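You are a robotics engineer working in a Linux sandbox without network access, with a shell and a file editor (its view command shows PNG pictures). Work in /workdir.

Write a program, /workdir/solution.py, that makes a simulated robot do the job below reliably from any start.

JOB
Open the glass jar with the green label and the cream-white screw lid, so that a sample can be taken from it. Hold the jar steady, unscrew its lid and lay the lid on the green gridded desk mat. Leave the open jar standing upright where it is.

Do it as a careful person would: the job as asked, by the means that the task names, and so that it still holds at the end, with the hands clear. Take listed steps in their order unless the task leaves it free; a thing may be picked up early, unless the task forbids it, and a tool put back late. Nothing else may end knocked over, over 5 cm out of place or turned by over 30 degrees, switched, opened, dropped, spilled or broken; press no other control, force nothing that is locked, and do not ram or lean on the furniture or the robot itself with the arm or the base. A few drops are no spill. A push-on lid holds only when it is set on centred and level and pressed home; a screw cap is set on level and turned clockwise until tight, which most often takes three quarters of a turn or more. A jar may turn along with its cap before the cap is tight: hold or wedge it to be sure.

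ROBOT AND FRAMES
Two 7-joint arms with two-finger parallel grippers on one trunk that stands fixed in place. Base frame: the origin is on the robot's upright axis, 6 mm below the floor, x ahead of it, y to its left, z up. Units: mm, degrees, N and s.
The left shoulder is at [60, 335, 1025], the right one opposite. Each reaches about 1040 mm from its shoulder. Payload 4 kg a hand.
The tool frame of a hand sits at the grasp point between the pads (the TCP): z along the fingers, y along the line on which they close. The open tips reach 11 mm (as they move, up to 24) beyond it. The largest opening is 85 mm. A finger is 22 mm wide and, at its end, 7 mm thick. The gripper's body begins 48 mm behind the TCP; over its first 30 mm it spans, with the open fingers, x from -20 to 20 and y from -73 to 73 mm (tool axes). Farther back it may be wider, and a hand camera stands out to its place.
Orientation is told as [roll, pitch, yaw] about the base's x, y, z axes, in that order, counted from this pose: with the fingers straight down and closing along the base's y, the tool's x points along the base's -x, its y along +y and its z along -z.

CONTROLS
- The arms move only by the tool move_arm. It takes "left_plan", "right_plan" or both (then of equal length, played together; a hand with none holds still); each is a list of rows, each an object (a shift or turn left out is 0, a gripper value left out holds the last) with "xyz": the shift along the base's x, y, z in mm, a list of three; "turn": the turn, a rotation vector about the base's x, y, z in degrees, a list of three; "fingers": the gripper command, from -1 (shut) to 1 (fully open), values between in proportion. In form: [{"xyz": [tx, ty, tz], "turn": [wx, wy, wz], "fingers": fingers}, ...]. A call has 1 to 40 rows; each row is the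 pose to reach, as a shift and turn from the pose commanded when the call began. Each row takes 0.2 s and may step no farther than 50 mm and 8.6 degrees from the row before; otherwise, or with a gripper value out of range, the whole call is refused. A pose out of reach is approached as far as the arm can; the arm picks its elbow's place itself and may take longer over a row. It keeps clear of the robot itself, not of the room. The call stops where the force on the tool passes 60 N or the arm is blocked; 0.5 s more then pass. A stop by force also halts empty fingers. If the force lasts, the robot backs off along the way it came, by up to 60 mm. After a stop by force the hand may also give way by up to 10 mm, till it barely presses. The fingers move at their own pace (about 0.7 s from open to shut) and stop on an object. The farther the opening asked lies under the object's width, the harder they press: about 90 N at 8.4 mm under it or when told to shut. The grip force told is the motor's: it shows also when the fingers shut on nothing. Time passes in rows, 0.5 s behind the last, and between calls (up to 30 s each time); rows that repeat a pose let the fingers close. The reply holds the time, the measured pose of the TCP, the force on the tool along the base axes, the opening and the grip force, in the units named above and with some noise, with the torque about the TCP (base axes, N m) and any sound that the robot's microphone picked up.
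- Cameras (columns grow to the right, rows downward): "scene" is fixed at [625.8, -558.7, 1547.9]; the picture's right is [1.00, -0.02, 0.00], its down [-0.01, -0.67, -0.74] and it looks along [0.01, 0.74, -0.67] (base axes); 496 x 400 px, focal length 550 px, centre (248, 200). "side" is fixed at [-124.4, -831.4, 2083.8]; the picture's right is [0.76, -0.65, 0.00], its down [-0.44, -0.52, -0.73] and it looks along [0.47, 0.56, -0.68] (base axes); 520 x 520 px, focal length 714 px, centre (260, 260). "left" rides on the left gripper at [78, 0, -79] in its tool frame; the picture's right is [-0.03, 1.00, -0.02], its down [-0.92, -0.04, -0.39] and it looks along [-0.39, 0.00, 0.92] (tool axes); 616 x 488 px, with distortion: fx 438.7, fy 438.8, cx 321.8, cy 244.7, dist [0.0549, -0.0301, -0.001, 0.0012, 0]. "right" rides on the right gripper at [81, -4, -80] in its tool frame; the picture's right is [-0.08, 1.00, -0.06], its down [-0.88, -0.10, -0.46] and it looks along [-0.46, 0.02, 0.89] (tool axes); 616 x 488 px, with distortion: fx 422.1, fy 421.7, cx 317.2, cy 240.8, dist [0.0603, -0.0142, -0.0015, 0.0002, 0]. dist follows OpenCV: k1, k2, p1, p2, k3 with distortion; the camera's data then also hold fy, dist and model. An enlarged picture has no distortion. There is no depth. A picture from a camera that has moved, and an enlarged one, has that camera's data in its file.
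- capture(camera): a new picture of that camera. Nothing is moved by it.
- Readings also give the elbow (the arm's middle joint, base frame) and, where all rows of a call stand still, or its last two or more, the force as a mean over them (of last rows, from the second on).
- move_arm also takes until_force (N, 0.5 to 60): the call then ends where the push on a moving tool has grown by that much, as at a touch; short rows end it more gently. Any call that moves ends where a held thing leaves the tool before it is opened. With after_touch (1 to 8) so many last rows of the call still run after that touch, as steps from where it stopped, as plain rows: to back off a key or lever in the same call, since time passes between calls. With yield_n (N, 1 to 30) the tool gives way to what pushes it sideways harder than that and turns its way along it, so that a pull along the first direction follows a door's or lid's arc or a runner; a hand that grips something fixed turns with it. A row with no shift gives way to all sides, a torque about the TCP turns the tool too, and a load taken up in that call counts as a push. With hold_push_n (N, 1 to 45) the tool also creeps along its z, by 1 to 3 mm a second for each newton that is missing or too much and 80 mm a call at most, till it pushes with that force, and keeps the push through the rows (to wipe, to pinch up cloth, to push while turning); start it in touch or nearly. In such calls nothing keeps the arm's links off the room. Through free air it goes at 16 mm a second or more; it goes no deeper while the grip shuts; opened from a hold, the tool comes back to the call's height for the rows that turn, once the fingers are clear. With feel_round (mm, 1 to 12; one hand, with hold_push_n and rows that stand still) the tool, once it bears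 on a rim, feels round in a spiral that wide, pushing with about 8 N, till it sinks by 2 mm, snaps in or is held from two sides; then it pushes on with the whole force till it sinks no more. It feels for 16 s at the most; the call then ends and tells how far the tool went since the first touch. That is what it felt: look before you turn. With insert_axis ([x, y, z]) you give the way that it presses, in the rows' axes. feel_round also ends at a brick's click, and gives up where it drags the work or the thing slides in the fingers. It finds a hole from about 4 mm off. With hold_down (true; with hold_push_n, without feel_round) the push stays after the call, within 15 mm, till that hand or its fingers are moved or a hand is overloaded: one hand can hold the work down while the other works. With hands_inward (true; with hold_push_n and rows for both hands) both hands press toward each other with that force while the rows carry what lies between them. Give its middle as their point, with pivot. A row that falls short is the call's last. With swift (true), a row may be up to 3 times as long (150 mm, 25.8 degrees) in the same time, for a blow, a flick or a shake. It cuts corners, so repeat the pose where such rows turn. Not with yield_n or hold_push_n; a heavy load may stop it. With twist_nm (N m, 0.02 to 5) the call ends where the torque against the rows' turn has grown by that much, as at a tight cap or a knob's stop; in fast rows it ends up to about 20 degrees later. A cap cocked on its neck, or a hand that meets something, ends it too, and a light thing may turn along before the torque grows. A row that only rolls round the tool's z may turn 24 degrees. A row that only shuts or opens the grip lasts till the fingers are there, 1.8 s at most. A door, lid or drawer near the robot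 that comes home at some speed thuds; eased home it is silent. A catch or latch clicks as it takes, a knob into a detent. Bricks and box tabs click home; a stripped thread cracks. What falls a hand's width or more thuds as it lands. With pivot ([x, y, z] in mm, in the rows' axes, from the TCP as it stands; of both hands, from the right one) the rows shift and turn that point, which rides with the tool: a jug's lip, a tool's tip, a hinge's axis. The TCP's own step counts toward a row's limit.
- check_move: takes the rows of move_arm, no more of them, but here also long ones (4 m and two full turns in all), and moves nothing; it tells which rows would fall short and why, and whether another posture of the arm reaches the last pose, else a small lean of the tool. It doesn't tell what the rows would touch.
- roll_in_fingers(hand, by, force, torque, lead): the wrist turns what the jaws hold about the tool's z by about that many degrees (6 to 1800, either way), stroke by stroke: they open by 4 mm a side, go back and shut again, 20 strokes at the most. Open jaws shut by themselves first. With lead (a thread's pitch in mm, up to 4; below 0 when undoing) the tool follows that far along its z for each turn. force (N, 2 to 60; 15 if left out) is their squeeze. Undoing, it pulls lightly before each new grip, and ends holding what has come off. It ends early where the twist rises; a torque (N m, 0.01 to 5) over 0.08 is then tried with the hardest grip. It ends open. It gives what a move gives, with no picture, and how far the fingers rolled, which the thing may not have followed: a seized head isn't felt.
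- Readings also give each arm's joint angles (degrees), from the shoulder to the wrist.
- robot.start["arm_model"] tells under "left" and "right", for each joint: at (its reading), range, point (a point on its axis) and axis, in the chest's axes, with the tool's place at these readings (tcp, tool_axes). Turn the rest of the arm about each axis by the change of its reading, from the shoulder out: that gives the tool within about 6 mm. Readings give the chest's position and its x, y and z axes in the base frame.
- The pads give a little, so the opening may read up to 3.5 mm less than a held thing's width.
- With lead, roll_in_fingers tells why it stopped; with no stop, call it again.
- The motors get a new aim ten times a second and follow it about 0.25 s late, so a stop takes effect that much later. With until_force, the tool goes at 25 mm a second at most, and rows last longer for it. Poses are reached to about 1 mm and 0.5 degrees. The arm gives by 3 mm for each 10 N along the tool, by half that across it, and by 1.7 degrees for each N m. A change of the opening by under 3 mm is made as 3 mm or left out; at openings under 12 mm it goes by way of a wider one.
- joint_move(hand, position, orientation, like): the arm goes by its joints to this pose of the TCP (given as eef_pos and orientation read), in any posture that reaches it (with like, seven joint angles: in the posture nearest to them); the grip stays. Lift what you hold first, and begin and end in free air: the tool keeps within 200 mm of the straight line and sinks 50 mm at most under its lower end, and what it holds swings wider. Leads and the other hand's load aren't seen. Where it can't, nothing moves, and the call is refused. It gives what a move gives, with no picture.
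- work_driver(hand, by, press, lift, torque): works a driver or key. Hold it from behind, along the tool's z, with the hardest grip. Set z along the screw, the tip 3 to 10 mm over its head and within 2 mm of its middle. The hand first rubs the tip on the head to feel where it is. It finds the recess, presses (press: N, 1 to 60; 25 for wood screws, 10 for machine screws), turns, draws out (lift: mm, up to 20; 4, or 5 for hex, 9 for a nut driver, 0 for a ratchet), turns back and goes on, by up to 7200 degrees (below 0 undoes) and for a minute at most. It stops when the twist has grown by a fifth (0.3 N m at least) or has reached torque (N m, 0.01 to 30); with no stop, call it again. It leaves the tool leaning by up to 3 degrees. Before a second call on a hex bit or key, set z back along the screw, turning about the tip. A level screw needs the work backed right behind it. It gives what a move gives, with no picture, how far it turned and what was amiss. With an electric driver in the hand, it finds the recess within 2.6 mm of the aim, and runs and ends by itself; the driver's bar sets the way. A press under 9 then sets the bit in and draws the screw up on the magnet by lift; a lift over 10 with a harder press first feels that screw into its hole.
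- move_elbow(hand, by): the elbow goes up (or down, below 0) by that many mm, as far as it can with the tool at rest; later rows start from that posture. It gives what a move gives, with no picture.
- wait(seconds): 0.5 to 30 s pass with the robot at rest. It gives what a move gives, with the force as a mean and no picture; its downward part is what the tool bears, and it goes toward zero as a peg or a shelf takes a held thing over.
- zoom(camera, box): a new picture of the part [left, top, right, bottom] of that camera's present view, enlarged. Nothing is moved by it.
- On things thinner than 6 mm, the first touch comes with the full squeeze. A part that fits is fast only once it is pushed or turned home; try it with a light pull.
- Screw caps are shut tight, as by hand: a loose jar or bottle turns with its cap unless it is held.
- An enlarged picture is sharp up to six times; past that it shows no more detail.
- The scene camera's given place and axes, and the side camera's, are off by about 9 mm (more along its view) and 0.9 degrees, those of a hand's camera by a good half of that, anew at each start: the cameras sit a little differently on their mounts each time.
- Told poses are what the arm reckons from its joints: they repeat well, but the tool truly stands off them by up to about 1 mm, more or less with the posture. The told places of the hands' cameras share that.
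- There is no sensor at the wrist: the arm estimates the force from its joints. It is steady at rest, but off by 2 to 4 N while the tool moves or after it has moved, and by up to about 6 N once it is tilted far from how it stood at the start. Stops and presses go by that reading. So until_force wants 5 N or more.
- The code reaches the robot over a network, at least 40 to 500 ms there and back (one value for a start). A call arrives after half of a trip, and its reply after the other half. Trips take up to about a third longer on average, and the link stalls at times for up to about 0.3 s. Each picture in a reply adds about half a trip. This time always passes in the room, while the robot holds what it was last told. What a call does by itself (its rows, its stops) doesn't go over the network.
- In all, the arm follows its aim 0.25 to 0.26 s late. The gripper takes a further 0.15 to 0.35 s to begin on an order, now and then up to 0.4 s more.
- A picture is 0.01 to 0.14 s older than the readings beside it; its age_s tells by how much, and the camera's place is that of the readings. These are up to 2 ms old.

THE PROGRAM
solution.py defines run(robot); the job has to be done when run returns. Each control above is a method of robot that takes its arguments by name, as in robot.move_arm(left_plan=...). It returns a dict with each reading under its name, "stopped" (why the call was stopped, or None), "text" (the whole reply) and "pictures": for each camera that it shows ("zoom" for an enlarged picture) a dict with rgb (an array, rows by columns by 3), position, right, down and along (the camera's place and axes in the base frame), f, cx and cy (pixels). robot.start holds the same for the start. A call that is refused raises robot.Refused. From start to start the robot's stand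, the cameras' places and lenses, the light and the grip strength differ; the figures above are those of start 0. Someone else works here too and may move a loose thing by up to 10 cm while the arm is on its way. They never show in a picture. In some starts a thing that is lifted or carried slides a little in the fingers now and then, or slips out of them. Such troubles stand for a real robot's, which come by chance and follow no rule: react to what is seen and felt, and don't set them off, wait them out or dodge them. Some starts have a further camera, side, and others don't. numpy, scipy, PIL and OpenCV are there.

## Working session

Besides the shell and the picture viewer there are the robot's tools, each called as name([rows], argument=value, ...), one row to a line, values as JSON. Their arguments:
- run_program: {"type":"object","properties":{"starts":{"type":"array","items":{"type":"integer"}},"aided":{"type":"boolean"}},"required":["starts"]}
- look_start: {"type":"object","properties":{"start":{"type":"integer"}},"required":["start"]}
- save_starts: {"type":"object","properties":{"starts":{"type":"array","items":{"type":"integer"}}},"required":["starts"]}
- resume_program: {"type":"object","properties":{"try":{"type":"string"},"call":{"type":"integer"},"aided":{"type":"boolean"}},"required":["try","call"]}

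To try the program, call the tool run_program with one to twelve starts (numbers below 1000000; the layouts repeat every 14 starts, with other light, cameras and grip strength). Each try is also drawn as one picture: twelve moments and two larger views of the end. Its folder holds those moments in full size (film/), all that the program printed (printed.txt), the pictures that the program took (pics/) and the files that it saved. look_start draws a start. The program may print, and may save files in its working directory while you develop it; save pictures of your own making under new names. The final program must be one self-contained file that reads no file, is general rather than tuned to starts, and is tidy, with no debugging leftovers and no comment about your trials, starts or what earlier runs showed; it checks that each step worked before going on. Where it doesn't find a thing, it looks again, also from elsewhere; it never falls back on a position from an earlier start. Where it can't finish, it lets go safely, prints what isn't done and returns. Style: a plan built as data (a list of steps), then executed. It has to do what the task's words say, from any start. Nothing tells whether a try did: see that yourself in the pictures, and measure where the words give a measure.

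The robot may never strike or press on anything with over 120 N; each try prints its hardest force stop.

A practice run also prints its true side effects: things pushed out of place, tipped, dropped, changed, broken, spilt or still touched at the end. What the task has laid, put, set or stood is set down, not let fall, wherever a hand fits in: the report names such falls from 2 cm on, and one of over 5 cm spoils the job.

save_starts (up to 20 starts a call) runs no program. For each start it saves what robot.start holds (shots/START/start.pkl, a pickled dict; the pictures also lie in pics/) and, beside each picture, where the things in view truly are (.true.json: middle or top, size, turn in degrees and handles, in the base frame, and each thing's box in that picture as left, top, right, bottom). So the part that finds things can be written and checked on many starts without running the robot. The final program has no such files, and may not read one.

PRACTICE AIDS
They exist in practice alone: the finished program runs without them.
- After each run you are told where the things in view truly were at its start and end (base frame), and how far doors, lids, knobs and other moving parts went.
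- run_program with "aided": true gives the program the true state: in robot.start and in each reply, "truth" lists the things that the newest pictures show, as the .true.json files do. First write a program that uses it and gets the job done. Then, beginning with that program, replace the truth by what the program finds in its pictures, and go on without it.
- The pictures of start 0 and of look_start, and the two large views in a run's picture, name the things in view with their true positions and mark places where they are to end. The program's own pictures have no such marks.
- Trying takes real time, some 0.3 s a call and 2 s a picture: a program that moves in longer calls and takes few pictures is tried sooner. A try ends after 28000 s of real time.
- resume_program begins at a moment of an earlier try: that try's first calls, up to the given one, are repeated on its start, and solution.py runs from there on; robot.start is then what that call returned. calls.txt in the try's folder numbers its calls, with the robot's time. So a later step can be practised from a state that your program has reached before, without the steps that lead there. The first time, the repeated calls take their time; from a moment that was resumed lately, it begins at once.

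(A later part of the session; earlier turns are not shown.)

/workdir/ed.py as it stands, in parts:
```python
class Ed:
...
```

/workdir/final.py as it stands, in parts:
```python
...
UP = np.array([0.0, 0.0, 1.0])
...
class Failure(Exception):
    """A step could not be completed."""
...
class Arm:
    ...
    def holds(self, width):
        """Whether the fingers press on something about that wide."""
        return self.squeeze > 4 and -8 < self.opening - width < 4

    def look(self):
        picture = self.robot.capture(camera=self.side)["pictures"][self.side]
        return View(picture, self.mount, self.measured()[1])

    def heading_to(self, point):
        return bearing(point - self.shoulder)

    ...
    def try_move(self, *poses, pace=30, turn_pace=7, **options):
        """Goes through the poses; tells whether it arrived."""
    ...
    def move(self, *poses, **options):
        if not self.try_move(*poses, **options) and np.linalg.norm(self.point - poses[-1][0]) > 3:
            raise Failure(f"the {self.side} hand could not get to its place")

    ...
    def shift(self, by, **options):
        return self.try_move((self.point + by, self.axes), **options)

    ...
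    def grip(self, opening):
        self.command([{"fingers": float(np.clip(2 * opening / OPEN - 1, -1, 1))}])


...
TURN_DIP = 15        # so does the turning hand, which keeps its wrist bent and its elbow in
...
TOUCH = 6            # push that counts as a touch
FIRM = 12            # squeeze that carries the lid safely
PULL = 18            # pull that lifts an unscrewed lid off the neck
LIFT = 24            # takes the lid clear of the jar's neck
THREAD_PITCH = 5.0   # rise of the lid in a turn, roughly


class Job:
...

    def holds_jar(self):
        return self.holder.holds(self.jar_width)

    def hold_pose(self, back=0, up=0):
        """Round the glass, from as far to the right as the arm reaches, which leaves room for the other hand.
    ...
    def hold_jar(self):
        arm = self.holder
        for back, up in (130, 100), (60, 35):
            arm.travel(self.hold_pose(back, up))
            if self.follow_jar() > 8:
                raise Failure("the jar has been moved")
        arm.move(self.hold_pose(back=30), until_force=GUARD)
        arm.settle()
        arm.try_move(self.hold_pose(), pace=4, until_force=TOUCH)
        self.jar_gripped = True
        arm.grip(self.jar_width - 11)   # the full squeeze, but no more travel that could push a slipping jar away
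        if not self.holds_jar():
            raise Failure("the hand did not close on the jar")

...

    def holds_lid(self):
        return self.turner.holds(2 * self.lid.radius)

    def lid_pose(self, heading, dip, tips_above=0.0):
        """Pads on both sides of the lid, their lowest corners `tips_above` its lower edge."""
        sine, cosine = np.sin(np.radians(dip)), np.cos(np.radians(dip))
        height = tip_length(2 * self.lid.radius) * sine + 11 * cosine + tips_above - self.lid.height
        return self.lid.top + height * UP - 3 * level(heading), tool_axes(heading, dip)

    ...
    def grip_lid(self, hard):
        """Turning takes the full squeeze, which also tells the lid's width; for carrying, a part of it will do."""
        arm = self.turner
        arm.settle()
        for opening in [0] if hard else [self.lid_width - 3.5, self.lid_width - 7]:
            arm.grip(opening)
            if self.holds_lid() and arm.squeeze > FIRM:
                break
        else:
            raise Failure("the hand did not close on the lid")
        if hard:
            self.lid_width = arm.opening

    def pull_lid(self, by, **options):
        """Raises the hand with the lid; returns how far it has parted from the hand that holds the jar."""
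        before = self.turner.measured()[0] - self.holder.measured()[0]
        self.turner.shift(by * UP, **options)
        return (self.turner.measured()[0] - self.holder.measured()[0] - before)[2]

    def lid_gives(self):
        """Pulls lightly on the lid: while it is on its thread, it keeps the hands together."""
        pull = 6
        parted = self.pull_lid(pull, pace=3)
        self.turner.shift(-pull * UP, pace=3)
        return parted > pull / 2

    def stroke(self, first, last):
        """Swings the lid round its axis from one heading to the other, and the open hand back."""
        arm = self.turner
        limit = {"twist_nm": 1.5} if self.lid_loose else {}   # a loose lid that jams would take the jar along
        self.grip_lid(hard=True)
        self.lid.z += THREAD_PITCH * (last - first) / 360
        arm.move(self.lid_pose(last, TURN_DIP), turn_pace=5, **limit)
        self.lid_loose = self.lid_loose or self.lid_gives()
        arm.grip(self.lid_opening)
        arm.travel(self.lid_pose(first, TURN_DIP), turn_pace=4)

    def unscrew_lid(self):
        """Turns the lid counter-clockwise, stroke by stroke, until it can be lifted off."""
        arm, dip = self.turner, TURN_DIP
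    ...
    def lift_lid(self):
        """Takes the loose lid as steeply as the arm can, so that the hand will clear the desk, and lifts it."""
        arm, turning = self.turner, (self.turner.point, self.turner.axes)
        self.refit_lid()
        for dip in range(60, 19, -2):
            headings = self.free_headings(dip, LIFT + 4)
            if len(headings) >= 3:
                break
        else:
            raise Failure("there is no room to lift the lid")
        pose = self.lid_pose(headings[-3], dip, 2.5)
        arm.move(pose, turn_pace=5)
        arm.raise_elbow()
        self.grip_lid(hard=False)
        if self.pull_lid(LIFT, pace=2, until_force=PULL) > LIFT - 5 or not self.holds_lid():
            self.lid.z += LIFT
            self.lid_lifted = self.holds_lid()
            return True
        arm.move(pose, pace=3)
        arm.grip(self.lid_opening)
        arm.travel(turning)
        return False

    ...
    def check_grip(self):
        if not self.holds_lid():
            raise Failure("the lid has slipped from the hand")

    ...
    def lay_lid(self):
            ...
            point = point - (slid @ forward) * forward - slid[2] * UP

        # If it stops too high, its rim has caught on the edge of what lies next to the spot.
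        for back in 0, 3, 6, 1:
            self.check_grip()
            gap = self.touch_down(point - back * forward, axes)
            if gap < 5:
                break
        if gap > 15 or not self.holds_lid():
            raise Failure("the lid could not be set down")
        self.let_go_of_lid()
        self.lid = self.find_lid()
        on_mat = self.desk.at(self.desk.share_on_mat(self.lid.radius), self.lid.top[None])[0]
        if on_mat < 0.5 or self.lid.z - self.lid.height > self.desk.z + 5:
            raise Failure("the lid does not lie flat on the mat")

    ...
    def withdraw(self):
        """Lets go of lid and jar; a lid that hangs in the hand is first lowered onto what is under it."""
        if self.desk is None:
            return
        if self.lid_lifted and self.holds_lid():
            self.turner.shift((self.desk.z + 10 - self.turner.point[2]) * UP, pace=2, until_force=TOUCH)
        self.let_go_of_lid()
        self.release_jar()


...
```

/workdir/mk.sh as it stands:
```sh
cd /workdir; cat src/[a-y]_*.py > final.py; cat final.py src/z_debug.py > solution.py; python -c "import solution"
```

resume_program(try="029_start22409", call=201, aided=true)

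```text
start 22409: the program ran to its end; ended at 311 s after 16 calls; force stops 0; side effects: mayonnaise jar is still touched; mayonnaise jar/cap is still touched; picture: runs/042_start22409/film.png
truly, at the start (base frame, mm): mayonnaise jar middle [808.0, 19.0, 836.0], turned -84.0 degrees; colour pencil middle [780.0, -344.0, 770.0], turned 178.0 degrees; lid middle [808.0, 19.0, 891.0], turned -84.0 degrees; computer mouse middle [841.0, -115.0, 794.0], turned -14.0 degrees; desk thermometer middle [722.0, 230.0, 783.0], turned -84.0 degrees; gridded desk mat middle [840.0, -124.0, 766.0], turned -84.0 degrees; colour pencil middle [821.0, -382.0, 770.0], turned 162.0 degrees
truly, at the end (base frame, mm): mayonnaise jar middle [806.0, 19.0, 839.0], turned -83.0 degrees; lid middle [803.0, 16.0, 900.0], turned -141.0 degrees; drawing tablet middle [841.0, -70.0, 772.0], turned -83.0 degrees; computer mouse middle [841.0, -115.0, 794.0], turned -14.0 degrees; gridded desk mat middle [840.0, -124.0, 766.0], turned -84.0 degrees; keyboard space key middle [945.0, 108.0, 900.0], slid to -0.0 (shut 0.0, open 2.0); keyboard n key middle [970.0, 98.0, 900.0], slid to -0.0 (shut 0.0, open 2.0); keyboard middle [991.0, 25.0, 891.0], turned -84.0 degrees; keyboard b key middle [968.0, 116.0, 900.0], slid to -0.0 (shut 0.0, open 2.0); keyboard m key middle [995.0, 32.0, 900.0], slid to -0.0 (shut 0.0, open 2.0); keyboard l key middle [993.0, 50.0, 900.0], slid to -0.0 (shut 0.0, open 2.0); keyboard k key middle [991.0, 69.0, 900.0], slid to -0.0 (shut 0.0, open 2.0); keyboard j key middle [989.0, 87.0, 900.0], slid to -0.0 (shut 0.0, open 2.0); keyboard v key middle [965.0, 135.0, 900.0], slid to -0.0 (shut 0.0, open 2.0); keyboard h key middle [987.0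, 106.0, 900.0], slid to -0.0 (shut 0.0, open 2.0); keyboard c key middle [963.0, 153.0, 900.0], slid to -0.0 (shut 0.0, open 2.0)
truly, parts that move: keyboard space key slides from 0 (shut) to 2 (open) mm: -0 at the start, -0 to -0 on the way, -0 at the end; keyboard n key slides from 0 (shut) to 2 (open) mm: -0 at the start, -0 to -0 on the way, -0 at the end; keyboard b key slides from 0 (shut) to 2 (open) mm: -0 at the start, -0 to -0 on the way, -0 at the end; keyboard m key slides from 0 (shut) to 2 (open) mm: -0 at the start, -0 to -0 on the way, -0 at the end; keyboard l key slides from 0 (shut) to 2 (open) mm: -0 at the start, -0 to -0 on the way, -0 at the end; keyboard k key slides from 0 (shut) to 2 (open) mm: -0 at the start, -0 to -0 on the way, -0 at the end; keyboard j key slides from 0 (shut) to 2 (open) mm: -0 at the start, -0 to -0 on the way, -0 at the end; keyboard v key slides from 0 (shut) to 2 (open) mm: -0 at the start, -0 to -0 on the way, -0 at the end
f1 298.0 None 68.8 22.3 [800.8, 15.1, 917.4] [1.7, -0.8, -10.5] [805.3, 15.1, 856.3] [([809.0, 23.0, 841.0], -84.0, 4), ([803.0, 15.0, 901.0], -142.0, 4)]
f-2 300.0 None 68.8 21.9 [804.1, 21.2, 915.5] [5.3, 1.7, -9.8] [804.3, 12.1, 853.5] [([806.0, 17.0, 839.0], -83.0, 6), ([805.0, 18.0, 899.0], -141.0, 6)]
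f1 301.9 None 68.8 22.3 [802.2, 18.8, 916.1] [4.7, 1.4, -10.4] [804.7, 13.7, 853.9] [([807.0, 19.0, 840.0], -83.0, 2), ([804.0, 16.0, 900.0], -141.0, 2)]
s1 304.0 None 68.8 21.3 [802.3, 17.9, 916.2] [4.7, 0.7, -9.3] [803.5, 14.0, 853.8] [([806.0, 19.0, 839.0], -83.0, 1), ([803.0, 16.0, 900.0], -141.0, 1)]
s-2 306.0 None 68.8 21.7 [801.7, 18.7, 916.0] [4.7, 2.9, -10.1] [805.1, 12.5, 854.3] [([808.0, 18.0, 840.0], -84.0, 2), ([805.0, 15.0, 900.0], -141.0, 2)]
s1 307.9 None 68.8 21.3 [802.0, 17.7, 916.5] [4.0, 1.9, -10.9] [804.3, 12.8, 854.0] [([807.0, 19.0, 840.0], -83.0, 1), ([804.0, 15.0, 901.0], -141.0, 1)]
up 310.7 stopped in row 6 (left hand): the arm was blocked (hand on something outside); the commanded pose is now the measured one 68.8 22.1 [801.6, 17.1, 917.3] [3.0, 2.9, -5.9] [803.7, 12.6, 854.5] [([806.0, 19.0, 839.0], -83.0, 1), ([803.0, 16.0, 900.0], -141.0, 1)]
```

```bash
cd /workdir && cat > solution.py <<'E'
import numpy as np
def run(robot):
    def show(n,s):
        c=robot.capture(camera='scene')
        print(n,s['t'],(s['stopped'] or '')[:60],s['left_width'],s['left_grip_force'],s['left_eef_pos'],s['left_ft_force'],s['right_eef_pos'],[(t['centre'],t['yaw'],t['tilt']) for t in c.get('truth') or [] if t['name'] in('lid','mayonnaise jar')])
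    def L(v,n=4): return [{'xyz':(np.array(v)*i/n).tolist()} for i in range(1,n+1)]
    show('rdown',robot.move_arm(right_plan=L([0,0,-16])))
    show('rup',robot.move_arm(right_plan=L([0,0,16]),left_plan=L([0,0,-20])))
    show('lat',robot.move_arm(left_plan=L([10,12,0]),right_plan=L([-10,-12,0])))
    show('up',robot.move_arm(left_plan=L([0,0,14]),right_plan=L([0,0,-8])))
    show('back',robot.move_arm(left_plan=L([-10,-12,0]),right_plan=L([10,12,0])))
    robot.zoom(camera='right',box=[150,0,450,240])
E
```

```text
(no output)
```

resume_program(try="029_start22409", call=201, aided=true)

```text
start 22409: the program ran to its end; ended at 306 s after 11 calls; force stops 0; side effects: mayonnaise jar is still touched; mayonnaise jar/cap is still touched; picture: runs/043_start22409/film.png
truly, at the start (base frame, mm): mayonnaise jar middle [808.0, 19.0, 836.0], turned -84.0 degrees; colour pencil middle [780.0, -344.0, 770.0], turned 178.0 degrees; lid middle [808.0, 19.0, 891.0], turned -84.0 degrees; computer mouse middle [841.0, -115.0, 794.0], turned -14.0 degrees; desk thermometer middle [722.0, 230.0, 783.0], turned -84.0 degrees; gridded desk mat middle [840.0, -124.0, 766.0], turned -84.0 degrees; colour pencil middle [821.0, -382.0, 770.0], turned 162.0 degrees
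truly, at the end (base frame, mm): mayonnaise jar middle [807.0, 20.0, 836.0], turned -83.0 degrees; lid middle [804.0, 16.0, 897.0], turned -141.0 degrees; drawing tablet middle [841.0, -70.0, 772.0], turned -83.0 degrees; computer mouse middle [841.0, -115.0, 794.0], turned -14.0 degrees; gridded desk mat middle [840.0, -124.0, 766.0], turned -84.0 degrees; keyboard space key middle [945.0, 108.0, 900.0], slid to -0.0 (shut 0.0, open 2.0); keyboard n key middle [970.0, 98.0, 900.0], slid to -0.0 (shut 0.0, open 2.0); keyboard middle [991.0, 25.0, 891.0], turned -84.0 degrees; keyboard b key middle [968.0, 116.0, 900.0], slid to -0.0 (shut 0.0, open 2.0); keyboard m key middle [995.0, 32.0, 900.0], slid to -0.0 (shut 0.0, open 2.0); keyboard l key middle [993.0, 50.0, 900.0], slid to -0.0 (shut 0.0, open 2.0); keyboard k key middle [991.0, 69.0, 900.0], slid to -0.0 (shut 0.0, open 2.0); keyboard j key middle [989.0, 87.0, 900.0], slid to -0.0 (shut 0.0, open 2.0); keyboard v key middle [965.0, 135.0, 900.0], slid to -0.0 (shut 0.0, open 2.0); keyboard h key middle [987.0, 106.0, 900.0], slid to -0.0 (shut 0.0, open 2.0); keyboard c key middle [963.0, 153.0, 900.0], slid to -0.0 (shut 0.0, open 2.0)
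truly, parts that move: keyboard space key slides from 0 (shut) to 2 (open) mm: -0 at the start, -0 to -0 on the way, -0 at the end; keyboard n key slides from 0 (shut) to 2 (open) mm: -0 at the start, -0 to -0 on the way, -0 at the end; keyboard b key slides from 0 (shut) to 2 (open) mm: -0 at the start, -0 to -0 on the way, -0 at the end; keyboard m key slides from 0 (shut) to 2 (open) mm: -0 at the start, -0 to -0 on the way, -0 at the end; keyboard l key slides from 0 (shut) to 2 (open) mm: -0 at the start, -0 to -0 on the way, -0 at the end; keyboard k key slides from 0 (shut) to 2 (open) mm: -0 at the start, -0 to -0 on the way, -0 at the end; keyboard j key slides from 0 (shut) to 2 (open) mm: -0 at the start, -0 to -0 on the way, -0 at the end; keyboard v key slides from 0 (shut) to 2 (open) mm: -0 at the start, -0 to -0 on the way, -0 at the end
rdown 297.2  68.8 22.4 [802.4, 18.6, 911.6] [7.0, 2.1, -10.5] [805.3, 14.6, 850.8] [([808.0, 21.0, 836.0], -84.0, 1), ([804.0, 16.0, 896.0], -142.0, 1)]
rup 299.2  68.8 22.4 [802.7, 16.4, 912.3] [3.3, 2.1, -6.6] [805.1, 11.8, 851.3] [([808.0, 18.0, 837.0], -84.0, 0), ([804.0, 14.0, 897.0], -142.0, 0)]
lat 301.1  68.5 21.1 [800.2, 10.0, 912.9] [-18.7, -10.3, -5.2] [800.5, 4.5, 851.5] [([803.0, 10.0, 837.0], -84.0, 2), ([801.0, 7.0, 897.0], -142.0, 2)]
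up 303.1  68.8 21.1 [799.9, 12.2, 912.8] [-15.4, -9.7, -9.5] [800.4, 6.6, 851.1] [([803.0, 13.0, 837.0], -84.0, 2), ([801.0, 10.0, 897.0], -142.0, 2)]
back 305.1  68.8 21.7 [802.4, 18.5, 912.5] [3.8, -0.5, -10.7] [804.6, 13.9, 850.6] [([807.0, 20.0, 836.0], -83.0, 1), ([804.0, 16.0, 897.0], -141.0, 1)]
```

```bash
cd /workdir && cat > solution.py <<'E'
import numpy as np
def run(robot):
    def show(n,s):
        c=robot.capture(camera='scene')
        print(n,s['t'],(s['stopped'] or '')[:90],s['left_width'],s['left_grip_force'],s['left_eef_pos'],s['left_ft_force'],s['right_eef_pos'],[(t['centre'],t['yaw'],t['tilt']) for t in c.get('truth') or [] if t['name'] in('lid','mayonnaise jar')])
    def L(v,n=4): return [{'xyz':(np.array(v)*i/n).tolist()} for i in range(1,n+1)]
    def T(a,n=4): return [{'turn':[0,0,a*i/n]} for i in range(1,n+1)]
    show('dn',robot.move_arm(left_plan=L([0,0,-20])))
    show('hard',robot.move_arm(left_plan=[{'fingers':-1}]))
    show('cw',robot.move_arm(left_plan=T(-10)))
    show('ccw',robot.move_arm(left_plan=T(10)))
    try: show('pull',robot.move_arm(left_plan=[{}]*10,hold_push_n=28,insert_axis=[0,0,1]))
    except robot.Refused as e: print(e)
E
```

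```text
(no output)
```

resume_program(try="029_start22409", call=201, aided=true)

```text
start 22409: the program ran to its end; ended at 312 s after 10 calls; force stops 0; side effects: mayonnaise jar is still touched; mayonnaise jar/cap is still touched; picture: runs/044_start22409/film.png
truly, at the start (base frame, mm): mayonnaise jar middle [808.0, 19.0, 836.0], turned -84.0 degrees; colour pencil middle [780.0, -344.0, 770.0], turned 178.0 degrees; lid middle [808.0, 19.0, 891.0], turned -84.0 degrees; computer mouse middle [841.0, -115.0, 794.0], turned -14.0 degrees; desk thermometer middle [722.0, 230.0, 783.0], turned -84.0 degrees; gridded desk mat middle [840.0, -124.0, 766.0], turned -84.0 degrees; colour pencil middle [821.0, -382.0, 770.0], turned 162.0 degrees
truly, at the end (base frame, mm): mayonnaise jar middle [803.0, 22.0, 837.0], turned -82.0 degrees; lid middle [800.0, 18.0, 897.0], turned -140.0 degrees; drawing tablet middle [841.0, -70.0, 772.0], turned -83.0 degrees; computer mouse middle [841.0, -115.0, 794.0], turned -14.0 degrees; gridded desk mat middle [840.0, -124.0, 766.0], turned -84.0 degrees; keyboard space key middle [945.0, 108.0, 900.0], slid to -0.0 (shut 0.0, open 2.0); keyboard n key middle [970.0, 98.0, 900.0], slid to -0.0 (shut 0.0, open 2.0); keyboard middle [991.0, 25.0, 891.0], turned -84.0 degrees; keyboard b key middle [968.0, 116.0, 900.0], slid to -0.0 (shut 0.0, open 2.0); keyboard m key middle [995.0, 32.0, 900.0], slid to -0.0 (shut 0.0, open 2.0); keyboard l key middle [993.0, 50.0, 900.0], slid to -0.0 (shut 0.0, open 2.0); keyboard k key middle [991.0, 69.0, 900.0], slid to -0.0 (shut 0.0, open 2.0); keyboard j key middle [989.0, 87.0, 900.0], slid to -0.0 (shut 0.0, open 2.0); keyboard v key middle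 [965.0, 135.0, 900.0], slid to -0.0 (shut 0.0, open 2.0); keyboard h key middle [987.0, 106.0, 900.0], slid to -0.0 (shut 0.0, open 2.0); keyboard c key middle [963.0, 153.0, 900.0], slid to -0.0 (shut 0.0, open 2.0)
truly, parts that move: keyboard space key slides from 0 (shut) to 2 (open) mm: -0 at the start, -0 to -0 on the way, -0 at the end; keyboard n key slides from 0 (shut) to 2 (open) mm: -0 at the start, -0 to -0 on the way, -0 at the end; keyboard b key slides from 0 (shut) to 2 (open) mm: -0 at the start, -0 to -0 on the way, -0 at the end; keyboard m key slides from 0 (shut) to 2 (open) mm: -0 at the start, -0 to -0 on the way, -0 at the end; keyboard l key slides from 0 (shut) to 2 (open) mm: -0 at the start, -0 to -0 on the way, -0 at the end; keyboard k key slides from 0 (shut) to 2 (open) mm: -0 at the start, -0 to -0 on the way, -0 at the end; keyboard j key slides from 0 (shut) to 2 (open) mm: -0 at the start, -0 to -0 on the way, -0 at the end; keyboard v key slides from 0 (shut) to 2 (open) mm: -0 at the start, -0 to -0 on the way, -0 at the end
dn 297.2  68.8 22.4 [802.4, 16.6, 912.1] [2.1, 2.4, -7.1] [804.8, 12.0, 851.3] [([808.0, 18.0, 836.0], -84.0, 0), ([805.0, 14.0, 897.0], -142.0, 0)]
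hard 303.4  68.8 38.1 [802.6, 16.6, 911.9] [1.6, 3.0, -7.6] [804.8, 12.1, 850.9] [([808.0, 19.0, 836.0], -84.0, 0), ([805.0, 14.0, 897.0], -142.0, 0)]
cw 305.3  67.9 35.8 [803.9, 17.1, 912.3] [2.7, -0.1, -7.9] [804.4, 13.6, 850.7] [([808.0, 20.0, 836.0], -87.0, 0), ([804.0, 16.0, 897.0], -145.0, 0)]
ccw 307.4  67.9 34.5 [802.1, 16.2, 912.6] [1.8, 1.1, -8.3] [803.0, 12.5, 850.8] [([806.0, 19.0, 836.0], -82.0, 0), ([803.0, 15.0, 897.0], -140.0, 0)]
pull 311.2 stopped in row 10 (left hand): the arm was blocked (hand on something outside); the comman 68.5 35.1 [801.3, 17.7, 915.0] [1.4, 1.4, -5.4] [801.0, 14.7, 852.6] [([803.0, 22.0, 836.0], -82.0, 0), ([800.0, 18.0, 897.0], -140.0, 0)]
```

```bash
cd /workdir && ls runs/043_start22409/pics | tail -3
```

```text
249_scene.png
250_zoom.json
250_zoom.png
```

View /workdir/runs/043_start22409/pics/250_zoom.png

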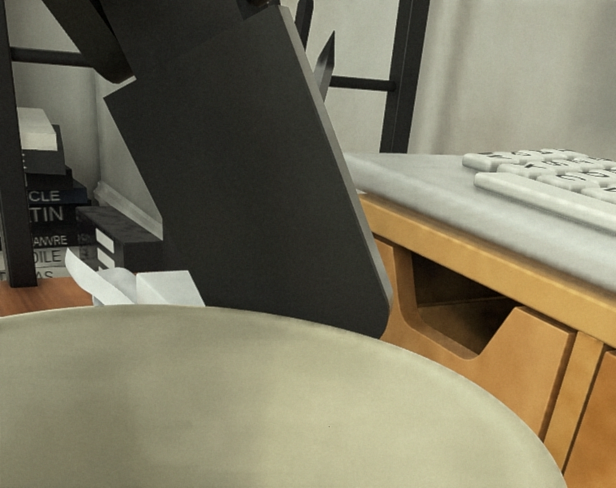

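```bash
cd /workdir && cat > solution.py <<'E'
import numpy as np
def run(robot):
    def show(n,s):
        c=robot.capture(camera='scene')
        print(n,s['t'],(s['stopped'] or '')[:90],s['left_width'],s['left_grip_force'],s['left_eef_pos'],s['left_ft_force'],s['right_eef_pos'],[(t['centre'],t['yaw'],t['tilt']) for t in c.get('truth') or [] if t['name'] in('lid','mayonnaise jar')])
    def L(v,n=4): return [{'xyz':(np.array(v)*i/n).tolist()} for i in range(1,n+1)]
    def G(w): return [{'fingers':2*w/85-1}]
    show('dn',robot.move_arm(left_plan=L([0,0,-24])))
    show('open',robot.move_arm(left_plan=G(80)))
    show('up',robot.move_arm(left_plan=L([0,0,8])))
    show('grip',robot.move_arm(left_plan=G(62.8)))
    show('pull',robot.move_arm(left_plan=L([0,0,24],12),until_force=18))
E
```

```text
(no output)
```

resume_program(try="029_start22409", call=201, aided=true)

```text
start 22409: the program ran to its end; ended at 307 s after 10 calls; force stops 0; side effects: mayonnaise jar is still touched; mayonnaise jar/cap is still touched; picture: runs/045_start22409/film.png
truly, at the start (base frame, mm): mayonnaise jar middle [808.0, 19.0, 836.0], turned -84.0 degrees; colour pencil middle [780.0, -344.0, 770.0], turned 178.0 degrees; lid middle [808.0, 19.0, 891.0], turned -84.0 degrees; computer mouse middle [841.0, -115.0, 794.0], turned -14.0 degrees; desk thermometer middle [722.0, 230.0, 783.0], turned -84.0 degrees; gridded desk mat middle [840.0, -124.0, 766.0], turned -84.0 degrees; colour pencil middle [821.0, -382.0, 770.0], turned 162.0 degrees
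truly, at the end (base frame, mm): mayonnaise jar middle [807.0, 20.0, 840.0], turned -84.0 degrees; lid middle [804.0, 16.0, 900.0], turned -141.0 degrees; drawing tablet middle [841.0, -70.0, 772.0], turned -83.0 degrees; computer mouse middle [841.0, -115.0, 794.0], turned -14.0 degrees; gridded desk mat middle [840.0, -124.0, 766.0], turned -84.0 degrees; keyboard space key middle [945.0, 108.0, 900.0], slid to -0.0 (shut 0.0, open 2.0); keyboard n key middle [970.0, 98.0, 900.0], slid to -0.0 (shut 0.0, open 2.0); keyboard middle [991.0, 25.0, 891.0], turned -84.0 degrees; keyboard b key middle [968.0, 116.0, 900.0], slid to -0.0 (shut 0.0, open 2.0); keyboard m key middle [995.0, 32.0, 900.0], slid to -0.0 (shut 0.0, open 2.0); keyboard l key middle [993.0, 50.0, 900.0], slid to -0.0 (shut 0.0, open 2.0); keyboard k key middle [991.0, 69.0, 900.0], slid to -0.0 (shut 0.0, open 2.0); keyboard j key middle [989.0, 87.0, 900.0], slid to -0.0 (shut 0.0, open 2.0); keyboard v key middle [965.0, 135.0, 900.0], slid to -0.0 (shut 0.0, open 2.0); keyboard h key middle [987.0, 106.0, 900.0], slid to -0.0 (shut 0.0, open 2.0); thread spool middle [1009.0, 42.0, 805.0], turned -84.0 degrees
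truly, parts that move: keyboard space key slides from 0 (shut) to 2 (open) mm: -0 at the start, -0 to -0 on the way, -0 at the end; keyboard n key slides from 0 (shut) to 2 (open) mm: -0 at the start, -0 to -0 on the way, -0 at the end; keyboard b key slides from 0 (shut) to 2 (open) mm: -0 at the start, -0 to -0 on the way, -0 at the end; keyboard m key slides from 0 (shut) to 2 (open) mm: -0 at the start, -0 to -0 on the way, -0 at the end; keyboard l key slides from 0 (shut) to 2 (open) mm: -0 at the start, -0 to -0 on the way, -0 at the end; keyboard k key slides from 0 (shut) to 2 (open) mm: -0 at the start, -0 to -0 on the way, -0 at the end; keyboard j key slides from 0 (shut) to 2 (open) mm: -0 at the start, -0 to -0 on the way, -0 at the end; keyboard v key slides from 0 (shut) to 2 (open) mm: -0 at the start, -0 to -0 on the way, -0 at the end
dn 297.2  68.8 22.7 [802.7, 16.0, 911.4] [1.0, 1.7, -2.1] [805.3, 11.6, 850.6] [([808.0, 18.0, 836.0], -84.0, 0), ([805.0, 14.0, 896.0], -142.0, 0)]
open 298.9  80.9 0.2 [802.8, 16.7, 910.5] [1.6, 2.0, -0.6] [804.6, 12.8, 850.3] [([808.0, 19.0, 836.0], -84.0, 0), ([804.0, 15.0, 896.0], -142.0, 0)]
up 300.9  80.9 0.1 [802.7, 16.6, 919.7] [1.6, 1.4, -0.5] [804.6, 12.7, 850.3] [([808.0, 19.0, 836.0], -84.0, 0), ([804.0, 15.0, 896.0], -142.0, 0)]
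grip 302.8  66.7 18.6 [802.2, 16.1, 919.3] [-0.3, -0.2, -1.3] [805.0, 12.9, 850.3] [([808.0, 19.0, 836.0], -84.0, 0), ([805.0, 15.0, 896.0], -142.0, 0)]
pull 306.4  66.7 17.4 [801.3, 17.2, 923.5] [4.0, 0.3, -9.7] [804.4, 14.0, 854.0] [([807.0, 20.0, 840.0], -84.0, 0), ([804.0, 16.0, 900.0], -141.0, 0)]
```

```bash
cd /workdir && cat > solution.py <<'E'
import numpy as np
def run(robot):
    def show(n,s):
        c=robot.capture(camera='scene')
        print(n,s['t'],(s['stopped'] or '')[:90],s['left_width'],s['left_grip_force'],s['left_eef_pos'],s['left_ft_force'],s['left_wrist_torque'][2],s['right_eef_pos'],[(t['centre'],t['yaw'],t['tilt']) for t in c.get('truth') or [] if t['name'] in('lid','mayonnaise jar')])
    def L(v,n=4): return [{'xyz':(np.array(v)*i/n).tolist()} for i in range(1,n+1)]
    def G(w): return [{'fingers':2*w/85-1}]
    def T(a,n=5): return [{'turn':[0,0,a*i/n]} for i in range(1,n+1)]
    robot.move_arm(left_plan=L([0,0,-24]))
    robot.move_arm(left_plan=G(80))
    robot.move_arm(left_plan=L([0,0,7]))
    robot.move_arm(left_plan=T(-20))
    show('grip',robot.move_arm(left_plan=G(0)))
    show('ccw',robot.move_arm(left_plan=T(20)))
    show('pull',robot.move_arm(left_plan=L([0,0,16],8)))
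    show('cw',robot.move_arm(left_plan=T(-15)))
    show('ccw',robot.move_arm(left_plan=T(15)))
E
```

```text
(no output)
```

resume_program(try="029_start22409", call=201, aided=true)

```text
start 22409: the program ran to its end; ended at 314 s after 14 calls; force stops 0; side effects: mayonnaise jar is still touched; mayonnaise jar/cap is still touched; picture: runs/046_start22409/film.png
truly, at the start (base frame, mm): mayonnaise jar middle [808.0, 19.0, 836.0], turned -84.0 degrees; colour pencil middle [780.0, -344.0, 770.0], turned 178.0 degrees; lid middle [808.0, 19.0, 891.0], turned -84.0 degrees; computer mouse middle [841.0, -115.0, 794.0], turned -14.0 degrees; desk thermometer middle [722.0, 230.0, 783.0], turned -84.0 degrees; gridded desk mat middle [840.0, -124.0, 766.0], turned -84.0 degrees; colour pencil middle [821.0, -382.0, 770.0], turned 162.0 degrees
truly, at the end (base frame, mm): mayonnaise jar middle [803.0, 14.0, 840.0], turned -69.0 degrees; lid middle [801.0, 10.0, 900.0], turned -127.0 degrees; drawing tablet middle [841.0, -70.0, 772.0], turned -83.0 degrees; computer mouse middle [841.0, -115.0, 794.0], turned -14.0 degrees; gridded desk mat middle [840.0, -124.0, 766.0], turned -84.0 degrees; keyboard space key middle [945.0, 108.0, 900.0], slid to -0.0 (shut 0.0, open 2.0); keyboard n key middle [970.0, 98.0, 900.0], slid to -0.0 (shut 0.0, open 2.0); keyboard middle [991.0, 25.0, 891.0], turned -84.0 degrees; keyboard m key middle [995.0, 32.0, 900.0], slid to -0.0 (shut 0.0, open 2.0); keyboard b key middle [968.0, 116.0, 900.0], slid to -0.0 (shut 0.0, open 2.0); keyboard l key middle [993.0, 50.0, 900.0], slid to -0.0 (shut 0.0, open 2.0); keyboard k key middle [991.0, 69.0, 900.0], slid to -0.0 (shut 0.0, open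 2.0); keyboard j key middle [989.0, 87.0, 900.0], slid to -0.0 (shut 0.0, open 2.0); keyboard v key middle [965.0, 135.0, 900.0], slid to -0.0 (shut 0.0, open 2.0); keyboard h key middle [987.0, 106.0, 900.0], slid to -0.0 (shut 0.0, open 2.0); thread spool middle [1009.0, 42.0, 805.0], turned -84.0 degrees
truly, parts that move: keyboard space key slides from 0 (shut) to 2 (open) mm: -0 at the start, -0 to -0 on the way, -0 at the end; keyboard n key slides from 0 (shut) to 2 (open) mm: -0 at the start, -0 to -0 on the way, -0 at the end; keyboard b key slides from 0 (shut) to 2 (open) mm: -0 at the start, -0 to -0 on the way, -0 at the end; keyboard m key slides from 0 (shut) to 2 (open) mm: -0 at the start, -0 to -0 on the way, -0 at the end; keyboard l key slides from 0 (shut) to 2 (open) mm: -0 at the start, -0 to -0 on the way, -0 at the end; keyboard k key slides from 0 (shut) to 2 (open) mm: -0 at the start, -0 to -0 on the way, -0 at the end; keyboard j key slides from 0 (shut) to 2 (open) mm: -0 at the start, -0 to -0 on the way, -0 at the end; keyboard v key slides from 0 (shut) to 2 (open) mm: -0 at the start, -0 to -0 on the way, -0 at the end
grip 304.0  66.7 38.4 [802.4, 16.9, 918.1] [0.8, 0.8, -1.9] 0.65 [804.9, 12.5, 850.3] [([808.0, 19.0, 836.0], -84.0, 0), ([804.0, 14.0, 896.0], -142.0, 0)]
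ccw 306.3  66.7 36.5 [798.2, 10.6, 918.7] [-3.7, 0.0, -0.9] -1.82 [804.2, 13.0, 850.5] [([804.0, 13.0, 836.0], -69.0, 1), ([802.0, 8.0, 897.0], -127.0, 1)]
pull 309.1  66.7 36.5 [797.4, 12.8, 922.1] [-2.4, 0.1, -10.8] -1.74 [803.2, 15.1, 853.9] [([803.0, 15.0, 840.0], -69.0, 1), ([802.0, 10.0, 900.0], -127.0, 1)]
cw 311.3  66.7 36.7 [800.2, 13.8, 921.1] [0.9, -4.7, -8.2] 2.5 [806.5, 14.7, 852.8] [([806.0, 14.0, 839.0], -76.0, 1), ([804.0, 11.0, 899.0], -134.0, 1)]
ccw 313.6  66.7 36.4 [797.7, 12.7, 922.3] [-1.0, 0.3, -9.5] -1.8 [803.4, 15.0, 853.8] [([803.0, 14.0, 840.0], -69.0, 1), ([801.0, 10.0, 900.0], -127.0, 1)]
```

```bash
cd /workdir && cat > solution.py <<'E'
import numpy as np
def run(robot):
    def show(n,s):
        c=robot.capture(camera='right')
        print(n,s['t'],(s['stopped'] or '')[:90],s['left_width'],s['left_grip_force'],s['left_eef_pos'],s['left_ft_force'],s['left_wrist_torque'][2],s['right_eef_pos'],[(t['centre'],t['yaw'],t['tilt']) for t in c.get('truth') or [] if t['name'] in('lid',)],s.get('stops so far'))
    def L(v,n=4): return [{'xyz':(np.array(v)*i/n).tolist()} for i in range(1,n+1)]
    def G(w): return [{'fingers':2*w/85-1}]
    show('ease',robot.move_arm(left_plan=G(71.2-3.5)))
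    for i in range(3): show('dn',robot.move_arm(left_plan=L([0,0,-2],1)))
    show('open',robot.move_arm(left_plan=G(82)))
    show('hard',robot.move_arm(left_plan=G(0)))
    show('up',robot.move_arm(left_plan=L([0,0,6],3)))
    for i in range(3): show('dn',robot.move_arm(left_plan=L([0,0,-2],1)))
    show('open',robot.move_arm(left_plan=G(82)))
E
```

```text
(no output)
```

resume_program(try="029_start29407", call=164, aided=true)

```text
start 29407: the program ran to its end; ended at 218 s after 22 calls; force stops 0; side effects: mayonnaise jar is still touched; picture: runs/047_start29407/film.png
truly, at the start (base frame, mm): mayonnaise jar middle [881.0, 109.0, 904.0], turned -41.0 degrees; key case middle [606.0, 505.0, 1288.0], turned -41.0 degrees
truly, at the end (base frame, mm): mayonnaise jar middle [881.0, 110.0, 904.0], turned -41.0 degrees; lid middle [881.0, 110.0, 973.0], turned -112.0 degrees; drawing tablet middle [970.0, 66.0, 827.0], turned -40.0 degrees; computer mouse middle [999.0, 32.0, 853.0], turned 29.0 degrees; keyboard space key middle [926.0, 280.0, 965.0], slid to -0.0 (shut 0.0, open 3.0); gridded desk mat middle [1011.0, 19.0, 821.0], turned -41.0 degrees; keyboard n key middle [953.0, 289.0, 965.0], slid to -0.0 (shut 0.0, open 3.0); keyboard middle [1023.0, 247.0, 956.0], turned -41.0 degrees; keyboard b key middle [938.0, 303.0, 965.0], slid to -0.0 (shut 0.0, open 3.0); keyboard l key middle [1006.0, 269.0, 965.0], slid to -0.0 (shut 0.0, open 3.0); keyboard m key middle [1021.0, 256.0, 965.0], slid to -0.0 (shut 0.0, open 3.0); keyboard k key middle [991.0, 282.0, 965.0], slid to -0.0 (shut 0.0, open 3.0); keyboard j key middle [976.0, 295.0, 965.0], slid to -0.0 (shut 0.0, open 3.0); keyboard v key middle [923.0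, 316.0, 965.0], slid to -0.0 (shut 0.0, open 3.0); keyboard h key middle [961.0, 309.0, 965.0], slid to -0.0 (shut 0.0, open 3.0); keyboard c key middle [908.0, 329.0, 965.0], slid to -0.0 (shut 0.0, open 3.0)
truly, parts that move: keyboard space key slides from 0 (shut) to 3 (open) mm: -0 at the start, -0 to -0 on the way, -0 at the end; keyboard n key slides from 0 (shut) to 3 (open) mm: -0 at the start, -0 to -0 on the way, -0 at the end; keyboard b key slides from 0 (shut) to 3 (open) mm: -0 at the start, -0 to -0 on the way, -0 at the end; keyboard l key slides from 0 (shut) to 3 (open) mm: -0 at the start, -0 to -0 on the way, -0 at the end; keyboard m key slides from 0 (shut) to 3 (open) mm: -0 at the start, -0 to -0 on the way, -0 at the end; keyboard k key slides from 0 (shut) to 3 (open) mm: -0 at the start, -0 to -0 on the way, -0 at the end; keyboard j key slides from 0 (shut) to 3 (open) mm: -0 at the start, -0 to -0 on the way, -0 at the end; keyboard v key slides from 0 (shut) to 3 (open) mm: -0 at the start, -0 to -0 on the way, -0 at the end
ease 206.4  71.2 24.3 [877.7, 110.9, 986.3] [-1.3, -0.1, -0.4] -0.06 [875.7, 98.8, 921.5] [([882.0, 110.0, 980.0], -113.0, 0)] None
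dn 207.3  71.2 24.7 [877.7, 111.0, 984.0] [-1.6, -0.9, 0.1] 0.1 [875.7, 98.7, 921.5] [([882.0, 110.0, 978.0], -113.0, 0)] None
dn 208.1  71.2 25.0 [877.7, 111.0, 981.4] [-1.2, -0.5, 0.7] 0.07 [875.8, 98.7, 921.5] [([882.0, 110.0, 975.0], -113.0, 0)] None
dn 209.0  71.2 25.2 [877.3, 110.6, 979.2] [-1.4, -0.4, 0.1] -0.02 [876.1, 98.3, 921.6] [([882.0, 109.0, 973.0], -113.0, 0)] None
open 210.3  82.5 0.0 [877.6, 111.0, 980.0] [-1.1, -1.1, 0.2] 0.14 [875.9, 98.7, 921.6] [([881.0, 110.0, 973.0], -113.0, 0)] None
hard 212.2  71.2 71.2 [877.5, 110.8, 980.1] [-3.4, -1.2, 0.5] 0.15 [876.1, 98.8, 921.6] [([882.0, 110.0, 973.0], -112.0, 0)] None
up 213.6  71.2 0.2 [878.1, 111.7, 985.4] [-0.8, -0.1, 0.5] 0.08 [875.8, 98.7, 921.4] [([882.0, 111.0, 979.0], -112.0, 0)] None
dn 214.5  71.2 70.6 [878.0, 111.4, 983.5] [-1.0, 0.1, 0.2] 0.11 [875.8, 98.6, 921.4] [([882.0, 110.0, 976.0], -112.0, 0)] None
dn 215.5  71.2 70.6 [877.8, 111.0, 981.3] [-1.5, -0.6, 0.0] 0.14 [876.1, 98.3, 921.6] [([882.0, 110.0, 974.0], -112.0, 0)] None
dn 216.4  71.2 70.8 [877.7, 111.0, 980.2] [-2.1, -1.3, -0.5] 0.16 [876.1, 98.4, 921.5] [([882.0, 110.0, 973.0], -112.0, 0)] None
open 217.6  82.1 0.0 [877.6, 111.2, 979.8] [-1.2, 0.0, -0.7] 0.04 [876.0, 98.4, 921.5] [([881.0, 110.0, 973.0], -112.0, 0)] None
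```

```bash
cd /workdir && cat ed.py && python - <<'E'
from ed import Ed
with Ed('e_arm.py') as rep:
    rep('''        return self.squeeze > 4 and -8 < self.opening - width < 4
''','''        return self.squeeze > 4 and -8 < self.opening - width < 4

    def keeps(self, width, bite):
        """Whether that thing is still held; a grip that has gone slack is first closed to `bite` under its width."""
        if not self.holds(width):
            self.grip(width - bite)
        return self.holds(width)
''')
with Ed('f_job.py') as rep:
    rep('''FIRM = 12            # squeeze that carries the lid safely
''','''FIRM = 12            # squeeze that carries the lid safely
LIGHT_BITE = 3.5     # how far under a thing's width the fingers are sent, for a light squeeze,
FIRM_BITE = 7        # a firm one,
FULL_BITE = 11       # and the full one, with no spare travel that could push a slipping thing away
''')
    rep('''    def holds_jar(self):
        return self.holder.holds(self.jar_width)

''','')
    rep('''        arm.grip(self.jar_width - 11)   # the full squeeze, but no more travel that could push a slipping jar away
        if not self.holds_jar():
''','''        arm.grip(self.jar_width - FULL_BITE)
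        if not arm.holds(self.jar_width):
''')
    rep('''    def holds_lid(self):
        return self.turner.holds(2 * self.lid.radius)
''','''    def keeps_lid(self):
        return self.turner.keeps(self.lid_width, FIRM_BITE)
''')
    rep('''        for opening in [0] if hard else [self.lid_width - 3.5, self.lid_width - 7]:
            arm.grip(opening)
            if self.holds_lid() and arm.squeeze > FIRM:
''','''        for opening in [0] if hard else [self.lid_width - LIGHT_BITE, self.lid_width - FIRM_BITE]:
            arm.grip(opening)
            if arm.holds(2 * self.lid.radius) and arm.squeeze > FIRM:
''')
    rep('''        parted = self.pull_lid(pull, pace=3)
        self.turner.shift(-pull * UP, pace=3)
        return parted > pull / 2
''','''        gives = self.pull_lid(pull, pace=3) > pull / 2
        if gives:
            self.turner.grip(self.lid_width - LIGHT_BITE)   # so that the lid can find its seat again
        self.turner.shift(-pull * UP, pace=3)
        return gives
''')
    rep('''        limit = {"twist_nm": 1.5} if self.lid_loose else {}   # a loose lid that jams would take the jar along
        self.grip_lid(hard=True)
        self.lid.z += THREAD_PITCH * (last - first) / 360
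        arm.move(self.lid_pose(last, TURN_DIP), turn_pace=5, **limit)
        self.lid_loose = self.lid_loose or self.lid_gives()
''','''        self.grip_lid(hard=True)
        self.lid.z += THREAD_PITCH * (last - first) / 360
        if not self.lid_loose:
            arm.move(self.lid_pose(last, TURN_DIP), turn_pace=5)
            self.lid_loose = self.lid_gives()
        elif not arm.try_move(self.lid_pose(last, TURN_DIP), turn_pace=5, twist_nm=1.5):
            arm.move(self.lid_pose(first, TURN_DIP), turn_pace=5)   # brings back the jar, which has turned along
            raise Failure("the lid jams on the neck")
''')
    rep('''            if not self.holds_jar():
                raise Failure("the jar is slipping''','''            if not self.holder.keeps(self.jar_width, FULL_BITE):
                raise Failure("the jar is slipping''')
    rep('''        if self.pull_lid(LIFT, pace=2, until_force=PULL) > LIFT - 5 or not self.holds_lid():
            self.lid.z += LIFT
            self.lid_lifted = self.holds_lid()
            return True
''','''        parted, held = self.pull_lid(LIFT, pace=2, until_force=PULL), self.keeps_lid()
        if parted > LIFT - 5 or not held:
            self.lid.z += LIFT
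            self.lid_lifted = held
            return True
''')
    rep('''        if not self.holds_lid():
            raise Failure("the lid has slipped''','''        if not self.keeps_lid():
            raise Failure("the lid has slipped''')
    rep('''        if gap > 15 or not self.holds_lid():
''','''        if gap > 15:
''')
    rep('''        if self.lid_lifted and self.holds_lid():''','''        if self.lid_lifted and self.keeps_lid():''')
E
sh mk.sh; grep -n "holds_lid\|holds_jar" final.py; awk 'length>120' final.py; python -m pyflakes final.py 2>&1 | head
```

```text
class Ed:
    def __init__(s,p): s.p='src/'+p;s.s=open(s.p).read()
    def __enter__(s): return s
    def __call__(s,a,b):
        assert s.s.count(a)==1,(s.s.count(a),a)
        s.s=s.s.replace(a,b)
    def between(s,a,b,new):
        i=s.s.index(a);j=s.s.index(b,i);s.s=s.s[:i]+new+s.s[j:]
    def __exit__(s,t,*a):
        if t is None: open(s.p,'w').write(s.s)
python3.13: No module named pyflakes
```

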